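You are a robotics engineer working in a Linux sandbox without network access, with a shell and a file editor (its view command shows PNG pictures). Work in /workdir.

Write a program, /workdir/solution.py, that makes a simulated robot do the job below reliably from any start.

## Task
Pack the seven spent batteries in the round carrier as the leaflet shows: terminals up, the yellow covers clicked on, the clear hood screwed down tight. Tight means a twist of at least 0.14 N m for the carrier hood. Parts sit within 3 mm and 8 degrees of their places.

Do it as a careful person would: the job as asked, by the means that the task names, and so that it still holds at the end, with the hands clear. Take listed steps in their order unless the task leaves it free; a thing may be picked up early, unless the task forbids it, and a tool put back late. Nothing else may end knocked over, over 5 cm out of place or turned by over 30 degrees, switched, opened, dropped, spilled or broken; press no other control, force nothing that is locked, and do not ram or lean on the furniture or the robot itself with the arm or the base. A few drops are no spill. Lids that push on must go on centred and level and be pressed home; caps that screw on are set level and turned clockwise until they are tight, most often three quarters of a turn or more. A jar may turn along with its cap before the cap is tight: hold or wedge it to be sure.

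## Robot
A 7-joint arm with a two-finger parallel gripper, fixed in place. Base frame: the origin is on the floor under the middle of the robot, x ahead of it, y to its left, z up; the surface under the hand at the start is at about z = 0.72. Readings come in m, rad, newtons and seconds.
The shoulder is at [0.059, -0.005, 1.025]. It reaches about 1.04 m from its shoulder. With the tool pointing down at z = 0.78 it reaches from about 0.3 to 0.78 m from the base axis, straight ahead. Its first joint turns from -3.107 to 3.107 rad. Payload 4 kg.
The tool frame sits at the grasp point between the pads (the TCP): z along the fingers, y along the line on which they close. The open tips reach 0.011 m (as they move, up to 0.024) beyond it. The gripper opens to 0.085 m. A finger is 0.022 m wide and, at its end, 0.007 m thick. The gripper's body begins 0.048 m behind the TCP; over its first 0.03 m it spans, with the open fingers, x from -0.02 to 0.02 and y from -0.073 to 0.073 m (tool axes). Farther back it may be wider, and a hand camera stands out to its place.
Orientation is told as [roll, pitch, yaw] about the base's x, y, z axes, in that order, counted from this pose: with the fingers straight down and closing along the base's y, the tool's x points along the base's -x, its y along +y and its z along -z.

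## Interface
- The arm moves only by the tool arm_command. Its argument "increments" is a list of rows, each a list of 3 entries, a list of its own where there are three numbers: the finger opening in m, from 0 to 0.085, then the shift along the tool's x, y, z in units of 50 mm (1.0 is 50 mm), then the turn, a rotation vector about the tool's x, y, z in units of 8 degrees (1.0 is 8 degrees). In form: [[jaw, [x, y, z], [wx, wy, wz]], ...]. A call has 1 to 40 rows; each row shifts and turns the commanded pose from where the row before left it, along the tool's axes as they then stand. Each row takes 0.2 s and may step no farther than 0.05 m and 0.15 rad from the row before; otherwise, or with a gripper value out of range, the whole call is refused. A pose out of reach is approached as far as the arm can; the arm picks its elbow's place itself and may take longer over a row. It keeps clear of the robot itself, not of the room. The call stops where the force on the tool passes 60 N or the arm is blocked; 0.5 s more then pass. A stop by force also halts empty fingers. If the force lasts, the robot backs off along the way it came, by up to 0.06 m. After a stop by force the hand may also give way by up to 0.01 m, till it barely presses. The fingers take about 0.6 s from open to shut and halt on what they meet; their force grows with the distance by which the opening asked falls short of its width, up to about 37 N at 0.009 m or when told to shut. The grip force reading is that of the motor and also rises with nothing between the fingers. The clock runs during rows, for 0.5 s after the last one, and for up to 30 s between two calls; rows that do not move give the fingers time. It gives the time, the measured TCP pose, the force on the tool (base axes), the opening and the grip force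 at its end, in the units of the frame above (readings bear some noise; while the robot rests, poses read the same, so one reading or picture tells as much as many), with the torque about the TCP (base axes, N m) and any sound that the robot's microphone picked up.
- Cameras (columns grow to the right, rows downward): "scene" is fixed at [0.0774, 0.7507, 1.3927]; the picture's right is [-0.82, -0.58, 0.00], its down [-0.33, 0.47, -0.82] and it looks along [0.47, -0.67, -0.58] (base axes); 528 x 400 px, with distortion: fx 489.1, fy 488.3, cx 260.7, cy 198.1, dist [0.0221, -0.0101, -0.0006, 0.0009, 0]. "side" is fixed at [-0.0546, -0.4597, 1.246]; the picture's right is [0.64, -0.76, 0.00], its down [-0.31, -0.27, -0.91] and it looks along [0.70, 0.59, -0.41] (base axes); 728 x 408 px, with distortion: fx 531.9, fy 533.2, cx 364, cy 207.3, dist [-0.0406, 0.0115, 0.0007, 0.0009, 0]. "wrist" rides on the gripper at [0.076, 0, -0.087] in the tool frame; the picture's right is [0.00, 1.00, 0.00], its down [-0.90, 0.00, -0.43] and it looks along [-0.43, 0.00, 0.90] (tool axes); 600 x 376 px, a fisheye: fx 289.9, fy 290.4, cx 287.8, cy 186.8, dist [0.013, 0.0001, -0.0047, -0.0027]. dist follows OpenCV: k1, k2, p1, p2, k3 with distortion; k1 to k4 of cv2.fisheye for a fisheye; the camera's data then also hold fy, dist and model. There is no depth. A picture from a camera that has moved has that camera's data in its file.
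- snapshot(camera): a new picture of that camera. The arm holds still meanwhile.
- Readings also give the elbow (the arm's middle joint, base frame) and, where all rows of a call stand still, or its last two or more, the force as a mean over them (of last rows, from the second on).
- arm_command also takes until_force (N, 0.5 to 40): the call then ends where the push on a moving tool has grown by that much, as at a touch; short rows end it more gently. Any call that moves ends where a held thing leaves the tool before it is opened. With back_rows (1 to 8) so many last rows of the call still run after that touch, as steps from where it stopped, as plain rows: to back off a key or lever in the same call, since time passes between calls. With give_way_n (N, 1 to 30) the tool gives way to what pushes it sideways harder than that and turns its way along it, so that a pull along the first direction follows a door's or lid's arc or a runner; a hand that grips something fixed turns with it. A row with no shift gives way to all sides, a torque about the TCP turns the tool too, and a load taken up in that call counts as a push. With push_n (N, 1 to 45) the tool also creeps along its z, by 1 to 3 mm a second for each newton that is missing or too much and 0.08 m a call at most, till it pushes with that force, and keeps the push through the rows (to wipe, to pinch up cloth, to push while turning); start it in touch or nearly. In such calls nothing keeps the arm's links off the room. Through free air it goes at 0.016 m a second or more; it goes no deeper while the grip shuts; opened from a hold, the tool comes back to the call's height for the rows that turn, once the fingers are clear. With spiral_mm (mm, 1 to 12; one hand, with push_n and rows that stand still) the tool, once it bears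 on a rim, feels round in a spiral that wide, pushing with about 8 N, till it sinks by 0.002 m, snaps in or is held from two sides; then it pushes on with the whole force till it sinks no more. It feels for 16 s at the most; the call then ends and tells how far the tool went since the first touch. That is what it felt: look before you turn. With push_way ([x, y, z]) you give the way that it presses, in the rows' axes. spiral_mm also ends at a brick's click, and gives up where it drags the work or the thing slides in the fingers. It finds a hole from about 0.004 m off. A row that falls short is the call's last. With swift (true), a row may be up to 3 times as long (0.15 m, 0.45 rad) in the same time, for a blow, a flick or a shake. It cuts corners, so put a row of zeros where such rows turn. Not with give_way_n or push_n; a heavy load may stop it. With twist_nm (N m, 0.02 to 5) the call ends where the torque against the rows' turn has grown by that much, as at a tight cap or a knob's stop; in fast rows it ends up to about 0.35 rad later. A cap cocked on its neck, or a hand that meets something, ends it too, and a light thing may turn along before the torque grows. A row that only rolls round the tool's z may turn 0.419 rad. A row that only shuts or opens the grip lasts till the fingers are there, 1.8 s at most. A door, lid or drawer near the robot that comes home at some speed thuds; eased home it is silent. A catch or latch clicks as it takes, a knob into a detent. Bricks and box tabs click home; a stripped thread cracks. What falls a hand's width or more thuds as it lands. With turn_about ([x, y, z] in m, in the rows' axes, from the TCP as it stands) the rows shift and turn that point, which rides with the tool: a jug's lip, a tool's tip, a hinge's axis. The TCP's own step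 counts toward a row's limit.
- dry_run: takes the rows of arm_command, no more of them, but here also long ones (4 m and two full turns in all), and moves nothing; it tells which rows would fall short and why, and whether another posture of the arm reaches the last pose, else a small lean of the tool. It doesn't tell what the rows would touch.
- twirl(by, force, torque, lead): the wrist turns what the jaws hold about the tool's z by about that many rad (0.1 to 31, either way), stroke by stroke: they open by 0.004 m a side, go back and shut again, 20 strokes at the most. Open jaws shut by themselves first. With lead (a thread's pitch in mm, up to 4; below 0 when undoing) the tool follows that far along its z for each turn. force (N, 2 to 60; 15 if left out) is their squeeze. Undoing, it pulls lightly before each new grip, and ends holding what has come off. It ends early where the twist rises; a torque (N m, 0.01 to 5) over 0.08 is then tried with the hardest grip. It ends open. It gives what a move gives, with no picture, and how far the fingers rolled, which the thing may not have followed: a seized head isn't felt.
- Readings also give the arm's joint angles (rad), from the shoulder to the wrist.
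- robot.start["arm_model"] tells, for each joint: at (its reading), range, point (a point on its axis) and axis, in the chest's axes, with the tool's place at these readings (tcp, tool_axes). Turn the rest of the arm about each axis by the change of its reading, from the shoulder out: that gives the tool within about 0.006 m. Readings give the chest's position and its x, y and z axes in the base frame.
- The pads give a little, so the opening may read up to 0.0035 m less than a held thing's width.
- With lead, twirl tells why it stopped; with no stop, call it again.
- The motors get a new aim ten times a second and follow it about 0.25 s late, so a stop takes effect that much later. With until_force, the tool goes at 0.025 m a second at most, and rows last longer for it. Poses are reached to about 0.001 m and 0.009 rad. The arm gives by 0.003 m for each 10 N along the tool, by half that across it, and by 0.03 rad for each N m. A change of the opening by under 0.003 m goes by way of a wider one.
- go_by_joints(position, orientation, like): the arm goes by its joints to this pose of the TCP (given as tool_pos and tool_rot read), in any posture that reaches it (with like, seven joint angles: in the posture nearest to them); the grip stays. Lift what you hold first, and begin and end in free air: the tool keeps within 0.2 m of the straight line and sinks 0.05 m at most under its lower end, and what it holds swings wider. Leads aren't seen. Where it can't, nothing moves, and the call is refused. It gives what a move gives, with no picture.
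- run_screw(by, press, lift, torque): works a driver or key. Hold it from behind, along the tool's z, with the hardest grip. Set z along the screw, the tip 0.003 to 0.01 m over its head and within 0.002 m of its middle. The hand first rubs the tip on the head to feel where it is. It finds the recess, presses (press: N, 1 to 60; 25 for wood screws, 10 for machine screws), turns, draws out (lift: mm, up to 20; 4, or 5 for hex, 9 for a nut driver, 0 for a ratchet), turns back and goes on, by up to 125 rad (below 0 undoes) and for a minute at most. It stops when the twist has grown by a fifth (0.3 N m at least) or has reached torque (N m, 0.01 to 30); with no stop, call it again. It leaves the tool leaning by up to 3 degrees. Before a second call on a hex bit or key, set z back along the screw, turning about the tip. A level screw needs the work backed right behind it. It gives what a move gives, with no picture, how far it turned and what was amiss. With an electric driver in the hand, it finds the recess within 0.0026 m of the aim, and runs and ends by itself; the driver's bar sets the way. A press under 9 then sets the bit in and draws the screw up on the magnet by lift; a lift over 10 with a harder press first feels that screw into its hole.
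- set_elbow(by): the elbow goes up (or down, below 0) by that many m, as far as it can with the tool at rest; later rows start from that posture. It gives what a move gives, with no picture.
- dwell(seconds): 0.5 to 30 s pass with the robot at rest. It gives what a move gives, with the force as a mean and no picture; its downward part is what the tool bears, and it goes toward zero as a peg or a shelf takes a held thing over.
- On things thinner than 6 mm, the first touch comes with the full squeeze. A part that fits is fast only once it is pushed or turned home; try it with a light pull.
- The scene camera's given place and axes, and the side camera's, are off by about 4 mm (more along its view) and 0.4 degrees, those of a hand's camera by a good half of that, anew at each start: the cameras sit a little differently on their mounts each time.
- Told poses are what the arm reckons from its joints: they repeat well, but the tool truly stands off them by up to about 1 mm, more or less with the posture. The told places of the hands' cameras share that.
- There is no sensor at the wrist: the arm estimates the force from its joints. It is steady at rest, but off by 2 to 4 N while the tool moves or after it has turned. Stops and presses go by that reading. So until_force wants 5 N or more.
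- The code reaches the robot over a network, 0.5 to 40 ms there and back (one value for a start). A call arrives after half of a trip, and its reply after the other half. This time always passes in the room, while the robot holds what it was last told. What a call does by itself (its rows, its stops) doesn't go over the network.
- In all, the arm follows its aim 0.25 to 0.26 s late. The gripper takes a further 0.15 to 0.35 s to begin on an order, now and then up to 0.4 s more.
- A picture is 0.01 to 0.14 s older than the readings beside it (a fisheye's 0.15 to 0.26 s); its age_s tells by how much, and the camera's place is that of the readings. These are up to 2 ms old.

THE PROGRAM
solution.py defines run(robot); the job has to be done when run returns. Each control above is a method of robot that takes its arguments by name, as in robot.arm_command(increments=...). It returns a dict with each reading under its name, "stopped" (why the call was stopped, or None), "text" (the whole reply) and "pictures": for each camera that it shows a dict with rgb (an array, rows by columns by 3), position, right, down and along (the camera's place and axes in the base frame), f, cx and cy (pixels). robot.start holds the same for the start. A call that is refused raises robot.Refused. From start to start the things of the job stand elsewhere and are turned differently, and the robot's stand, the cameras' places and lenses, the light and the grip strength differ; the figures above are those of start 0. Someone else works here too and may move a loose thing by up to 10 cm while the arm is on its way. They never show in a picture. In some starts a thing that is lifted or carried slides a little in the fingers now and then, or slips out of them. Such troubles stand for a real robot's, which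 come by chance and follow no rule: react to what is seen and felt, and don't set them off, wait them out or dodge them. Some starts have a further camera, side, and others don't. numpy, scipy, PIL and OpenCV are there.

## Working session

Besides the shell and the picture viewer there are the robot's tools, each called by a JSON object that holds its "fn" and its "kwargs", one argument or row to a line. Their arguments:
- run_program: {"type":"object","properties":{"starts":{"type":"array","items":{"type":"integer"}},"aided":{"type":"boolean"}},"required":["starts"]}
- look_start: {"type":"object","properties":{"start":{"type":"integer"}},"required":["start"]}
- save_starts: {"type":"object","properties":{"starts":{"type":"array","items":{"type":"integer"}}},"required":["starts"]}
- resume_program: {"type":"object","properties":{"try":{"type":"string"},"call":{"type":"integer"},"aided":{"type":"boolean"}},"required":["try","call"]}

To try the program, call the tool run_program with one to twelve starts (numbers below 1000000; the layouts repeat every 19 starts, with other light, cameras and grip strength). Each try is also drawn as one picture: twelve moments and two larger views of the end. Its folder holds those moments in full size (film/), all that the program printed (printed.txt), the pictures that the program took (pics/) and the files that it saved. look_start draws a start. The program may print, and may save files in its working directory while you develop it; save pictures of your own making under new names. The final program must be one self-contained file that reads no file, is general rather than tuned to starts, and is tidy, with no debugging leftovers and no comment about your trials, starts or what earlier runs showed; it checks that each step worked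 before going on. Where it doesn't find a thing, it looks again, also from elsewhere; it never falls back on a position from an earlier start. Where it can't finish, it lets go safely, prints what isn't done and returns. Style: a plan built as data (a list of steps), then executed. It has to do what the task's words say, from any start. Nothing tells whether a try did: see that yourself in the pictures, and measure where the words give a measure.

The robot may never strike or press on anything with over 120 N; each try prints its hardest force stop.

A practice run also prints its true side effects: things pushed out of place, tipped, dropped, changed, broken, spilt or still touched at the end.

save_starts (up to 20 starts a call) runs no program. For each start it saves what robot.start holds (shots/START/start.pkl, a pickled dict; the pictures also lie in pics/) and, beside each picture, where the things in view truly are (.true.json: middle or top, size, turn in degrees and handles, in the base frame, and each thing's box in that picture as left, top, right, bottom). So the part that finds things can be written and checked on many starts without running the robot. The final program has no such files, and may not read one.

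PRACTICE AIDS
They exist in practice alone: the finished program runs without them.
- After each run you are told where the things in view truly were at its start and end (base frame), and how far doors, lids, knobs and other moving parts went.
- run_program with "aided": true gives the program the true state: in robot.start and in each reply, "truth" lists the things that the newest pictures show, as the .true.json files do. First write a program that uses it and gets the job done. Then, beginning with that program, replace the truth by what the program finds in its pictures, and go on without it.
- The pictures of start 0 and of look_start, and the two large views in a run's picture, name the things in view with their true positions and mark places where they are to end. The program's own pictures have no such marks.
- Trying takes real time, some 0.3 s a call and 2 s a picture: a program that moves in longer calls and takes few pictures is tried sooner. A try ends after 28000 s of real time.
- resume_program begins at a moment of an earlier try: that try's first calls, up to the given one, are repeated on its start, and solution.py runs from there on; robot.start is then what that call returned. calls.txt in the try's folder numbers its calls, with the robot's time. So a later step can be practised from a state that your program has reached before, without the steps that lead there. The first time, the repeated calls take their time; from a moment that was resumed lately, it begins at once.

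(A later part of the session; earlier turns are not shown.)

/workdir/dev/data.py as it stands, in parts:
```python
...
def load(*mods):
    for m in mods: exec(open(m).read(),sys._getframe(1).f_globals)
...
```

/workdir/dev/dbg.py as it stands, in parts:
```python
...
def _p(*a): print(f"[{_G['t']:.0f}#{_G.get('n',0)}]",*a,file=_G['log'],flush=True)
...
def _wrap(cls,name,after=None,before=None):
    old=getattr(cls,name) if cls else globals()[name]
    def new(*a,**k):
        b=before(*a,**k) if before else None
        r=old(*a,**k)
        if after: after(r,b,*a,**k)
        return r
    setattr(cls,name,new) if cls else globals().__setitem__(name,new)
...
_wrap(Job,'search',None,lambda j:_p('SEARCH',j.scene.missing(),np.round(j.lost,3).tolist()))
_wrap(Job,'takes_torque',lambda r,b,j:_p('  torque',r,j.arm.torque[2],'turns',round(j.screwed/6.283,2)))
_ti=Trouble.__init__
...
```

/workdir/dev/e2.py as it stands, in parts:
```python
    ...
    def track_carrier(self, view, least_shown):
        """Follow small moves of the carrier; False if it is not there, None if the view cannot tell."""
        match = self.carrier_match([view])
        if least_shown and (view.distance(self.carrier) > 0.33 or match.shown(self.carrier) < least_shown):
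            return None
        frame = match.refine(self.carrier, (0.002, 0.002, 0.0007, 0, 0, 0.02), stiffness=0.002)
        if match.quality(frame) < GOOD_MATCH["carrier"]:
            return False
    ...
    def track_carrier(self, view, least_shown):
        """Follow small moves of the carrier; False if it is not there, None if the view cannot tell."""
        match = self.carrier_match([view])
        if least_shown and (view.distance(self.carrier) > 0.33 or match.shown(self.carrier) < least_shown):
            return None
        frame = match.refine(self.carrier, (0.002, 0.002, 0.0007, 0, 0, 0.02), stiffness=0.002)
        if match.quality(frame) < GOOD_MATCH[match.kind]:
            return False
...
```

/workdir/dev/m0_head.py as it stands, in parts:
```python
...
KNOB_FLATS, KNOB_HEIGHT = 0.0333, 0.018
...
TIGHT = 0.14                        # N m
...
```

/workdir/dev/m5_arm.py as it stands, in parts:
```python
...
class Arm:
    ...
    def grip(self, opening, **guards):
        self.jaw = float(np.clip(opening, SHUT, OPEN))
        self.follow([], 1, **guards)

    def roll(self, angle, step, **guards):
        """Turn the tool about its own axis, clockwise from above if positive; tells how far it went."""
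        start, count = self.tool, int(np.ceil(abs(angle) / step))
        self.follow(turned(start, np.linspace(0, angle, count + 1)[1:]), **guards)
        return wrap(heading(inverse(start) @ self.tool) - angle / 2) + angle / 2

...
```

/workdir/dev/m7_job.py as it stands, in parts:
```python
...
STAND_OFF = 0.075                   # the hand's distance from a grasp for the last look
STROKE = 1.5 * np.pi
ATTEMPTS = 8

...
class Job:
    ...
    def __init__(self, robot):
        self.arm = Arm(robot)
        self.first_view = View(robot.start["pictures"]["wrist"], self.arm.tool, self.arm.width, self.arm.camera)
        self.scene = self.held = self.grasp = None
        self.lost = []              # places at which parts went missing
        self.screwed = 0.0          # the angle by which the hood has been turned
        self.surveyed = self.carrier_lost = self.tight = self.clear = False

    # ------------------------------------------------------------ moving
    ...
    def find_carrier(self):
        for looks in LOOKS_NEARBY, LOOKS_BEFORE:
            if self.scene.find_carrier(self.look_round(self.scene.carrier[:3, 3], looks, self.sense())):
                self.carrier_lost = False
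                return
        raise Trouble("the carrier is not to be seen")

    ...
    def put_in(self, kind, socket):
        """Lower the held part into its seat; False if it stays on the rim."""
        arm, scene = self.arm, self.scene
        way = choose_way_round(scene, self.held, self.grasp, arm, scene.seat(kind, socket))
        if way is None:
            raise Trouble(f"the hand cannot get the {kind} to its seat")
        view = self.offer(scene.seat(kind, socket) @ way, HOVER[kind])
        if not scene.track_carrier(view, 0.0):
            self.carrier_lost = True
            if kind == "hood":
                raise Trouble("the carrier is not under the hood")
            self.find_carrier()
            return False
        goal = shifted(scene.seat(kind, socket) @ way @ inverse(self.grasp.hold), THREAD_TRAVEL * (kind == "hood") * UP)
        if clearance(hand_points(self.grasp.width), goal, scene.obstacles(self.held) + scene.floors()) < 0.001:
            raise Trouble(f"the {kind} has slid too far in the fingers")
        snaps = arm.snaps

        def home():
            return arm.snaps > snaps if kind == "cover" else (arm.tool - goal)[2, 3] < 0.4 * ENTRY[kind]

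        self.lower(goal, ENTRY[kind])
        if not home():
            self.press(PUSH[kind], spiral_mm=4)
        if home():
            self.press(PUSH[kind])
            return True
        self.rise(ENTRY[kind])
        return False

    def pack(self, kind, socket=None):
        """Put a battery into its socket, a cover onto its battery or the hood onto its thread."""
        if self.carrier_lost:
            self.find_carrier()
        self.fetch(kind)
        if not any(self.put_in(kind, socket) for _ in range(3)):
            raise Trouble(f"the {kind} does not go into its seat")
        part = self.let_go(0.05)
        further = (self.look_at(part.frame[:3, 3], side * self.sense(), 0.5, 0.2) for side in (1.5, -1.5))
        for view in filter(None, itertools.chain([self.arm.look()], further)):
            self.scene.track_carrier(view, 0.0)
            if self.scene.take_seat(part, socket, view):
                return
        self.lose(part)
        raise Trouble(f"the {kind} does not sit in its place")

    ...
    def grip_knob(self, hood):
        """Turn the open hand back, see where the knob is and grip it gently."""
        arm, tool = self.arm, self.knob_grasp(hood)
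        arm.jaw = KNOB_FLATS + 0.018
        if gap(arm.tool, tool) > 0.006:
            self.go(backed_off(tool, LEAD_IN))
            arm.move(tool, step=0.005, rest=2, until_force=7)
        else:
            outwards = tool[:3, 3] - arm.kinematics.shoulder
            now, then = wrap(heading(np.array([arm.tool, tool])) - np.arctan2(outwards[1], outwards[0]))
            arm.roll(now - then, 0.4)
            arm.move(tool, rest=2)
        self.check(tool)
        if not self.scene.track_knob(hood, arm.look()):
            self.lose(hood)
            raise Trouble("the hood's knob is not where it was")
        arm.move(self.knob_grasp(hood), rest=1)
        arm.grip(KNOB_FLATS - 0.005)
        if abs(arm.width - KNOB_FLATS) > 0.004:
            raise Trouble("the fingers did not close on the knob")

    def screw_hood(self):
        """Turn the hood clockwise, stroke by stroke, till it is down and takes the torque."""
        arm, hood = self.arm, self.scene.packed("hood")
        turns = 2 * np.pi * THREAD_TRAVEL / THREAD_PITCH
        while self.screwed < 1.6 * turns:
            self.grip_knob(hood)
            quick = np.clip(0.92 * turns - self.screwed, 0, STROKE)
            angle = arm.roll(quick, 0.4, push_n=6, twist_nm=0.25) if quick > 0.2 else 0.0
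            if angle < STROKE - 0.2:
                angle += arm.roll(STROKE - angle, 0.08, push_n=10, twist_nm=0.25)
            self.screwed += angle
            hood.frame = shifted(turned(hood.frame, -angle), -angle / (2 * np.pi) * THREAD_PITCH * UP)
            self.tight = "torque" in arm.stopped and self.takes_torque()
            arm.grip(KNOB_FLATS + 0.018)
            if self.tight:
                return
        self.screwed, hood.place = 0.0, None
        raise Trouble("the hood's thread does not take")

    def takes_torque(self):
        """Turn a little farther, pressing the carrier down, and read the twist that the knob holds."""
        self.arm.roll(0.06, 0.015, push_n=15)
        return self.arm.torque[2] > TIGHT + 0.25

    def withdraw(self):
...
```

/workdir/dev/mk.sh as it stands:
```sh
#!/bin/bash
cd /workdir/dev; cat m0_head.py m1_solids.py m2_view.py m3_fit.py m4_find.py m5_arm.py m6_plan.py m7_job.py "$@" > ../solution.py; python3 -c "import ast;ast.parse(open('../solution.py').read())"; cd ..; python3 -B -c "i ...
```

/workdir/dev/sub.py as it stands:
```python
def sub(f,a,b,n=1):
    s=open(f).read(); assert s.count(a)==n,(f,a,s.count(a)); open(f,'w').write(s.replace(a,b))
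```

View /workdir/runs/013_start0/film.png

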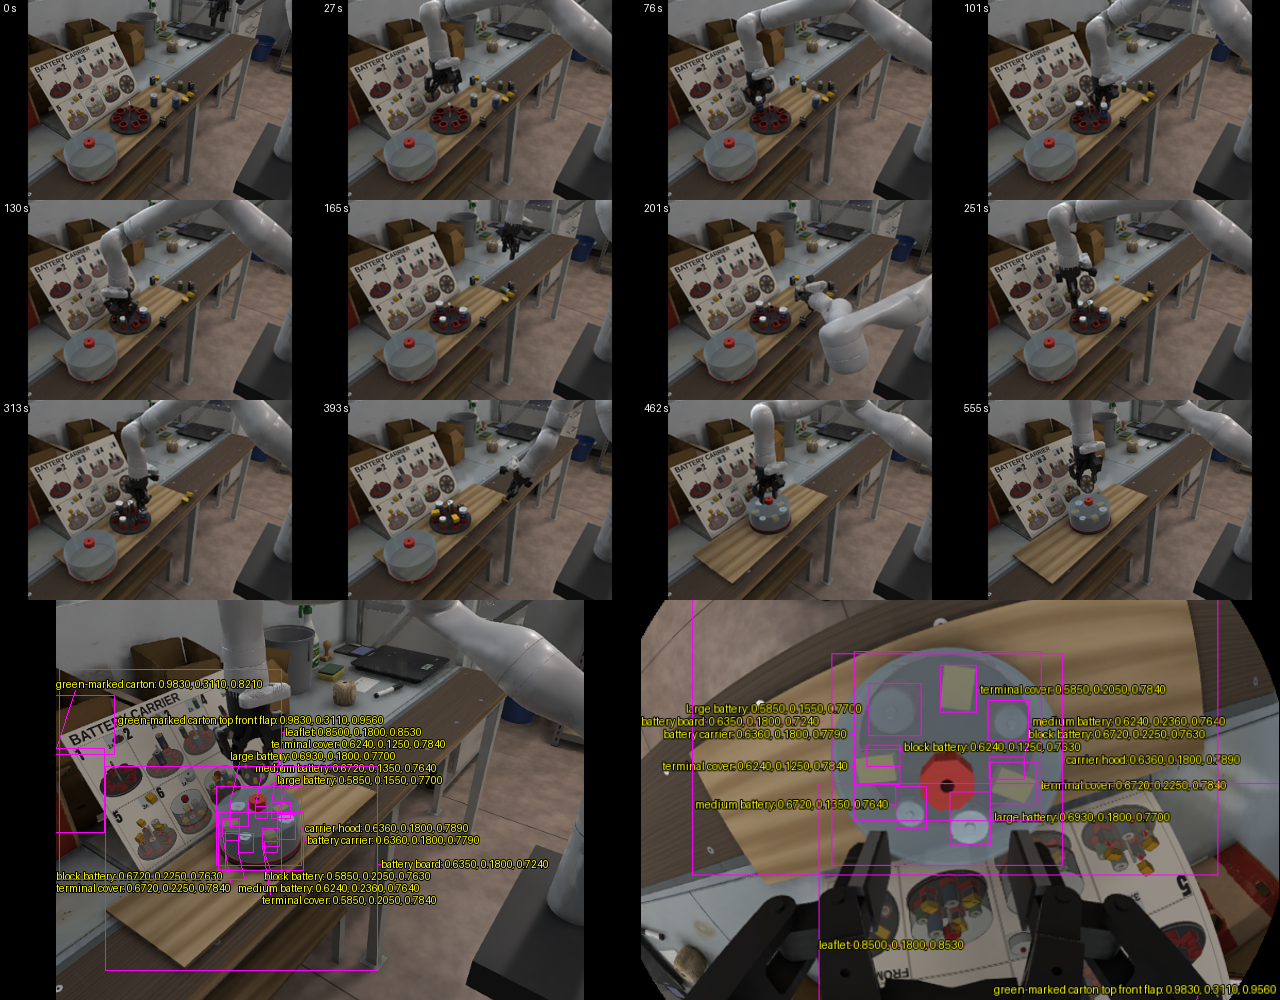

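```bash
cd /workdir/dev; python3 - <<'E'
import pickle
s=pickle.load(open('../runs/013_start21/shots.pkl','rb')); last=None
for k,x in enumerate(s,1):
    for t in x['truth']:
        if t['name']=='leaflet' and t['centre']!=last: last=t['centre']; print(k,x['n'],x['by'],t['centre'],t['yaw'])
E
cd ..; sed -n '/PACK block 5/,/PACK cover/p' runs/013_start21/log.txt | cut -c1-170; tail -14 runs/013_start21/log.txt | cut -c1-170;  tail -9 runs/013_start0/log.txt | cut -c1-170; tail -6 runs/013_start34/log.txt | cut -c1-170
```

```text
1 2 look_at [0.908, 0.071, 0.853] -90.0
[256#140] PACK block 5
[261#142]  sharpen pic30 block True [ 0.782 -0.263  0.733] moved (-1.8 -0.3 0.0) q=0.70 tilt 90 err(0.4 -1.0 -0.1) tilt 90/90 dyaw -89
[268#146]  picked d1 cost 11.7 w=0.0176 tooltilt 30
[268#146]  put_down
[269#147] REFUSED go_by_joints it found no way there; nothing moved [-0.52  1.15  0.17  0.58 -0.68  1.3  -1.74] [ 0.    0.73 -0.    2.16 -0.63 -0.83  0.17]
[278#150]   hold pic31 (-10.3 -0.0 7.1) pitch 5.4 q=0.79 err(0.5 0.8 3.5) tilt 5/4 dyaw 0
[283#154]      arm_  z=0.7887 F=[-1.7, -0.2, -1.3] Tz=-0.04 w=0.0176 ff=38.1 stopped in row 5: the force on the tool changed 
[283#154]   lowered short=3.9 lateral (0.7 -0.6)
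[294#160]  sharpen pic32 block True [ 0.668 -0.142  0.753] moved (-0.0 0.4 -0.1) q=0.82 tilt 0 err(1.6 -0.6 0.1) tilt 0/0 dyaw 0
[300#164]  picked d0 cost 0.0 w=0.0176 tooltilt 0
[306#167]   hold pic33 (-0.8 -0.9 -0.1) pitch -1.1 q=0.62 err(1.9 -0.3 -0.7) tilt 1/1 dyaw -0
[306#167]   carrier pic33 True moved (-0.9 0.0 -0.1) q=0.62 shown=0.32 err(1.3 -0.0 -0.1) tilt 0/0 dyaw 1
[313#171]      arm_  z=0.7879 F=[0.1, -0.6, 3.2] Tz=0.16 w=0.0176 ff=38.0 stopped in row 10: the force on the tool changed
[313#171]   lowered short=0.3 lateral (0.4 0.1)
[315#172]      arm_ {'push_n': 15} z=0.7876 F=[-5.1, -2.1, 15.0] Tz=0.07 w=0.0176 ff=38.4 
[318#175]   carrier pic34 True moved (-0.1 0.3 -0.2) q=0.69 shown=0.24 err(1.1 0.3 -0.2) tilt 0/0 dyaw 1
[318#175]   seated pic34 True q=0.52 err(1.1 0.5 0.0) tilt 0/0 dyaw -0
[318#175] PACK cover 1
[510#274]      arm_ {'push_n': 6, 'twist_nm': 0.25} z=0.8511 F=[0.5, -1.4, 4.9] Tz=-0.29 w=0.0331 ff=21.8 
[518#278]   knob pic51 True moved (0.4 0.3 0.2) 0 off seat (-0.7 1.4 2.6) q=0.85 err(1.1 -0.1 0.0) tilt 0/0 dyaw 0
[527#281]      arm_ {'push_n': 6, 'twist_nm': 0.25} z=0.8503 F=[2.4, -0.6, 4.2] Tz=-0.35 w=0.0331 ff=22.8 
[528#282]      arm_ {'push_n': 10, 'twist_nm': 0.25} z=0.8502 F=[-0.1, -1.2, 10.6] Tz=-0.19 w=0.0331 ff=23.0 
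[536#286]   knob pic52 True moved (0.1 0.1 -0.1) 0 off seat (-0.7 1.5 1.6) q=0.86 err(1.2 0.0 -0.0) tilt 0/0 dyaw 0
[546#289]      arm_ {'push_n': 10, 'twist_nm': 0.25} z=0.8459 F=[3.6, -0.6, 1.8] Tz=-0.56 w=0.0338 ff=22.5 stopped in row 33: the torque grew by the amount
[548#290]      arm_ {'push_n': 15} z=0.8456 F=[-1.8, -0.1, 15.9] Tz=-0.21 w=0.0346 ff=24.7 
[548#290]   torque False -0.21 turns 4.15
[553#294]   knob pic53 True moved (0.1 0.2 0.1) 5 off seat (-0.6 1.7 1.2) q=0.86 err(1.3 0.2 0.6) tilt 0/0 dyaw 2
[557#297]      arm_ {'push_n': 10, 'twist_nm': 0.25} z=0.8499 F=[0.9, -0.5, 0.0] Tz=-0.14 w=0.0331 ff=21.5 stopped in row 3: the torque grew by the amount 
[558#298]      arm_ {'push_n': 15} z=0.8488 F=[-2.8, -1.0, 15.2] Tz=0.4 w=0.0338 ff=24.4 
[558#298]   torque True 0.4 turns 4.15
[561#301]   knob pic54 True moved (0.1 -0.0 0.3) 2 off seat (-0.5 1.7 1.5) q=0.87 err(1.3 0.2 0.9) tilt 0/0 dyaw 2
[562#302] cpu 49
[540#288]      arm_ {'push_n': 10, 'twist_nm': 0.25} z=0.8488 F=[1.1, 0.6, -0.9] Tz=0.02 w=0.0336 ff=20.2 stopped in row 23: the torque grew by the amount
[541#289]      arm_ {'push_n': 15} z=0.8473 F=[-4.1, -2.7, 14.5] Tz=0.25 w=0.0343 ff=22.3 
[541#289]   torque False 0.25 turns 4.02
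[546#293]   knob pic55 True moved (0.3 0.2 0.1) 3 off seat (0.0 0.1 0.3) q=0.83 err(0.3 -0.3 0.0) tilt 0/0 dyaw 1
[549#296]      arm_ {'push_n': 10, 'twist_nm': 0.25} z=0.8494 F=[1.8, 0.5, -0.9] Tz=-0.04 w=0.0333 ff=18.5 stopped in row 2: the torque grew by the amount 
[550#297]      arm_ {'push_n': 15} z=0.8477 F=[-1.2, -1.5, 12.9] Tz=0.41 w=0.0336 ff=20.8 
[550#297]   torque True 0.41 turns 4.02
[553#300]   knob pic56 True moved (-0.0 -0.3 -0.1) 0 off seat (0.0 -0.2 0.2) q=0.84 err(0.3 -0.6 -0.1) tilt 0/0 dyaw -0
[555#301] cpu 53
[494#271]   knob pic52 True moved (0.6 0.6 0.1) 1 off seat (1.2 0.6 1.8) q=0.88 err(0.6 0.6 -0.0) tilt 0/0 dyaw 2
[501#274]      arm_ {'push_n': 10, 'twist_nm': 0.25} z=0.8495 F=[0.5, 1.1, -2.2] Tz=0.11 w=0.0333 ff=18.4 stopped in row 20: the torque grew by the amount
[503#275]      arm_ {'push_n': 15} z=0.8455 F=[-5.7, 0.9, 10.5] Tz=0.44 w=0.0333 ff=19.0 
[503#275]   torque True 0.44 turns 3.99
[506#278]   knob pic53 True moved (-0.0 -0.2 -0.3) -3 off seat (1.2 0.3 1.3) q=0.85 err(0.6 0.3 0.4) tilt 0/0 dyaw -1
[507#279] cpu 52
```

```bash
cd /workdir; sed -n '/PACK large 0/,/PACK block 5/p' runs/013_start21/log.txt | grep "hold\|lowered\|carrier\|spiral\|PACK" | cut -c1-190
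```

```text
[32#21] PACK large 0
[77#31]   hold pic11 (-0.1 0.0 0.1) pitch -0.6 q=0.76 err(1.9 -0.6 -0.2) tilt 0/0
[77#31]   carrier pic11 True moved (0.7 0.1 -1.0) q=0.62 shown=0.57 err(2.3 -0.9 -1.0) tilt 0/0 dyaw 0
[84#35]   lowered short=1.1 lateral (-0.2 -0.2)
[89#39]   carrier pic12 True moved (-1.3 -0.3 -0.0) q=0.64 shown=0.57 err(1.1 -1.1 -1.1) tilt 0/0 dyaw 0
[89#39] PACK large 4
[101#47]   hold pic14 (-1.4 -0.0 0.0) pitch -0.8 q=0.65 err(1.3 0.3 -0.1) tilt 1/0
[101#47]   carrier pic14 True moved (0.4 0.5 0.6) q=0.78 shown=0.75 err(1.5 -0.6 -0.5) tilt 0/0 dyaw 0
[107#51]   lowered short=16.7 lateral (-0.4 0.5)
[118#52]      arm_ {'push_n': 15, 'spiral_mm': 4} z=0.7926 F=[-0.1, -1.9, 0.6] Tz=-0.07 w=0.0328 ff=37.2 the tool went since the first touch: [-0.0012, -0.0009, 0.0] stopped in row 5: it san
[122#56]   carrier pic15 True moved (-0.5 0.1 0.5) q=0.77 shown=0.66 err(1.0 0.4 0.0) tilt 0/0 dyaw 1
[122#56] PACK medium 2
[125#58]   carrier pic16 True moved (1.4 -0.2 0.2) q=0.60 shown=0.75 err(2.4 0.2 0.2) tilt 0/0 dyaw 1
[134#64]   hold pic17 (-0.4 0.5 0.0) pitch -0.4 q=0.73 err(0.9 0.1 -0.3) tilt 0/1
[134#64]   carrier pic17 True moved (-0.9 -0.3 -0.1) q=0.63 shown=0.52 err(1.6 -0.0 0.2) tilt 0/0 dyaw 0
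[141#68]   lowered short=-0.1 lateral (0.6 0.5)
[146#72]   carrier pic18 True moved (0.1 0.2 -0.1) q=0.67 shown=0.45 err(1.7 0.2 0.0) tilt 0/0 dyaw 0
[146#72] PACK medium 6
[160#80]   hold pic20 (-0.1 -0.2 -0.0) pitch -1.0 q=0.84 err(0.0 -1.3 -0.5) tilt 1/1
[165#84]   lowered short=0.1 lateral (0.4 -0.0)
[179#94]   hold pic22 (1.3 0.5 3.1) pitch 15.2 q=0.81 err(1.7 -2.2 -2.2) tilt 15/16
[179#94]   carrier pic22 True moved (-0.6 -0.9 -0.3) q=0.77 shown=0.58 err(1.1 -0.7 -0.3) tilt 0/0 dyaw 0
[186#98]   lowered short=16.3 lateral (0.2 0.3)
[190#99]      arm_ {'push_n': 15, 'spiral_mm': 4} z=0.7922 F=[0.0, 0.5, 1.2] Tz=0.04 w=0.0252 ff=37.9 the tool went since the first touch: [0.0, -0.0026, -0.0175] stopped in row 5: it sank a
[194#103]   carrier pic23 True moved (0.1 0.5 0.3) q=0.69 shown=0.45 err(1.2 -0.2 -0.0) tilt 0/0 dyaw 0
[194#103] PACK block 1
[211#113]   hold pic25 (0.0 0.0 -0.1) pitch -1.5 q=0.70 err(0.7 -0.2 -0.1) tilt 1/0 dyaw -0
[211#113]   carrier pic25 True moved (0.5 -0.6 -0.0) q=0.62 shown=0.37 err(1.7 -0.7 -0.0) tilt 0/0 dyaw 0
[218#117]   lowered short=0.3 lateral (-0.8 0.1)
[223#121]   carrier pic26 True moved (-0.2 0.1 0.5) q=0.70 shown=0.25 err(1.5 -0.7 0.5) tilt 0/0 dyaw 0
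[223#121] PACK block 3
[239#131]   hold pic28 (-1.0 -0.4 0.0) pitch -1.5 q=0.82 err(0.7 -0.4 -0.7) tilt 2/1 dyaw 0
[239#131]   carrier pic28 True moved (0.8 0.9 -0.3) q=0.75 shown=0.43 err(2.3 0.2 0.1) tilt 0/0 dyaw 0
[245#135]   lowered short=17.4 lateral (0.4 -0.5)
[251#136]      arm_ {'push_n': 15, 'spiral_mm': 4} z=0.7904 F=[-3.7, 0.3, 0.0] Tz=-0.02 w=0.0176 ff=37.5 the tool went since the first touch: [-0.0012, -0.0005, -0.0175] stopped in row 5: it
[256#140]   carrier pic29 True moved (-0.2 -0.2 -0.1) q=0.74 shown=0.33 err(2.1 -0.0 0.1) tilt 0/0 dyaw 0
[256#140] PACK block 5
```

```bash
cd /workdir/dev; export OMP_NUM_THREADS=1 OPENBLAS_NUM_THREADS=1
cat > e3.py <<'E'
from sub import sub
f='m7_job.py'
sub(f,'''            self.tight = "torque" in arm.stopped and self.takes_torque()
            arm.grip(KNOB_FLATS + 0.018)
            if self.tight:
                return
''','''            self.tight = "torque" in arm.stopped and self.twist_held() > 2 * TIGHT
            if self.tight:
                return
''')
sub(f,'''    def takes_torque(self):
        """Turn a little farther, pressing the carrier down, and read the twist that the knob holds."""
        self.arm.roll(0.06, 0.015, push_n=15)
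        return self.arm.torque[2] > TIGHT + 0.25
''','''    def twist_held(self):
        """Turn a little farther, pressing the carrier down, and let go; tells by how much the twist then drops."""
        arm = self.arm
        arm.roll(0.06, 0.015, push_n=12)
        twist = arm.torque[2]
        arm.grip(KNOB_OPENING)
        return twist - arm.torque[2]
''')
sub(f,'''        arm.jaw = KNOB_FLATS + 0.018
''','''        if arm.jaw != KNOB_OPENING:
            arm.grip(KNOB_OPENING)
''')
sub(f,"arm.grip(KNOB_FLATS - 0.005)","arm.grip(KNOB_SQUEEZE)")
sub(f,"STROKE = 1.5 * np.pi\n","KNOB_OPENING, KNOB_SQUEEZE = KNOB_FLATS + 0.018, KNOB_FLATS - 0.0065     # a grip too light to strip the thread\nSTROKE = 1.5 * np.pi\n")
sub(f,'''        self.surveyed = self.carrier_lost = self.tight = self.clear = False
''','''        self.carrier_lost = self.carrier_refound = False
        self.surveyed = self.tight = self.clear = False
''')
sub(f,'''                self.carrier_lost = False
                return''','''                self.carrier_lost, self.carrier_refound = False, True
                return''')
sub(f,"if not scene.track_carrier(view, 0.0):\n            self.carrier_lost","if not scene.track_carrier(view, 0.0) and not self.carrier_refound:\n            self.carrier_lost")
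sub(f,'''        if not any(self.put_in(kind, socket) for _ in range(3)):
            raise''','''        home = any(self.put_in(kind, socket) for _ in range(3))
        self.carrier_refound = False
        if not home:
            raise''')
sub('dbg.py',"_wrap(Job,'takes_torque',lambda r,b,j:_p('  torque',r,","_wrap(Job,'twist_held',lambda r,b,j:_p('  torque',round(r,2),")
E
python3 e3.py && ./mk.sh dbg.py
cat > brief.sh <<'E'
#!/bin/bash
# brief.sh RUN : the notable lines of each start's log
for d in /workdir/runs/$1_start*; do echo "== ${d##*/} $(tail -1 $d/log.txt)"; grep -v "carrier pic.* True" $d/log.txt | grep "TROUBLE\|gone\|False\|SEARCH\|find_carrier False\|missing {'\|heard: [^s]\|torque \(-\|[0-9]\)\|lowered short=\([4-9]\|[0-9][0-9]\)\|Error" | cut -c1-${2:-130}; done
E
chmod +x brief.sh
```

```text
(no output)
```

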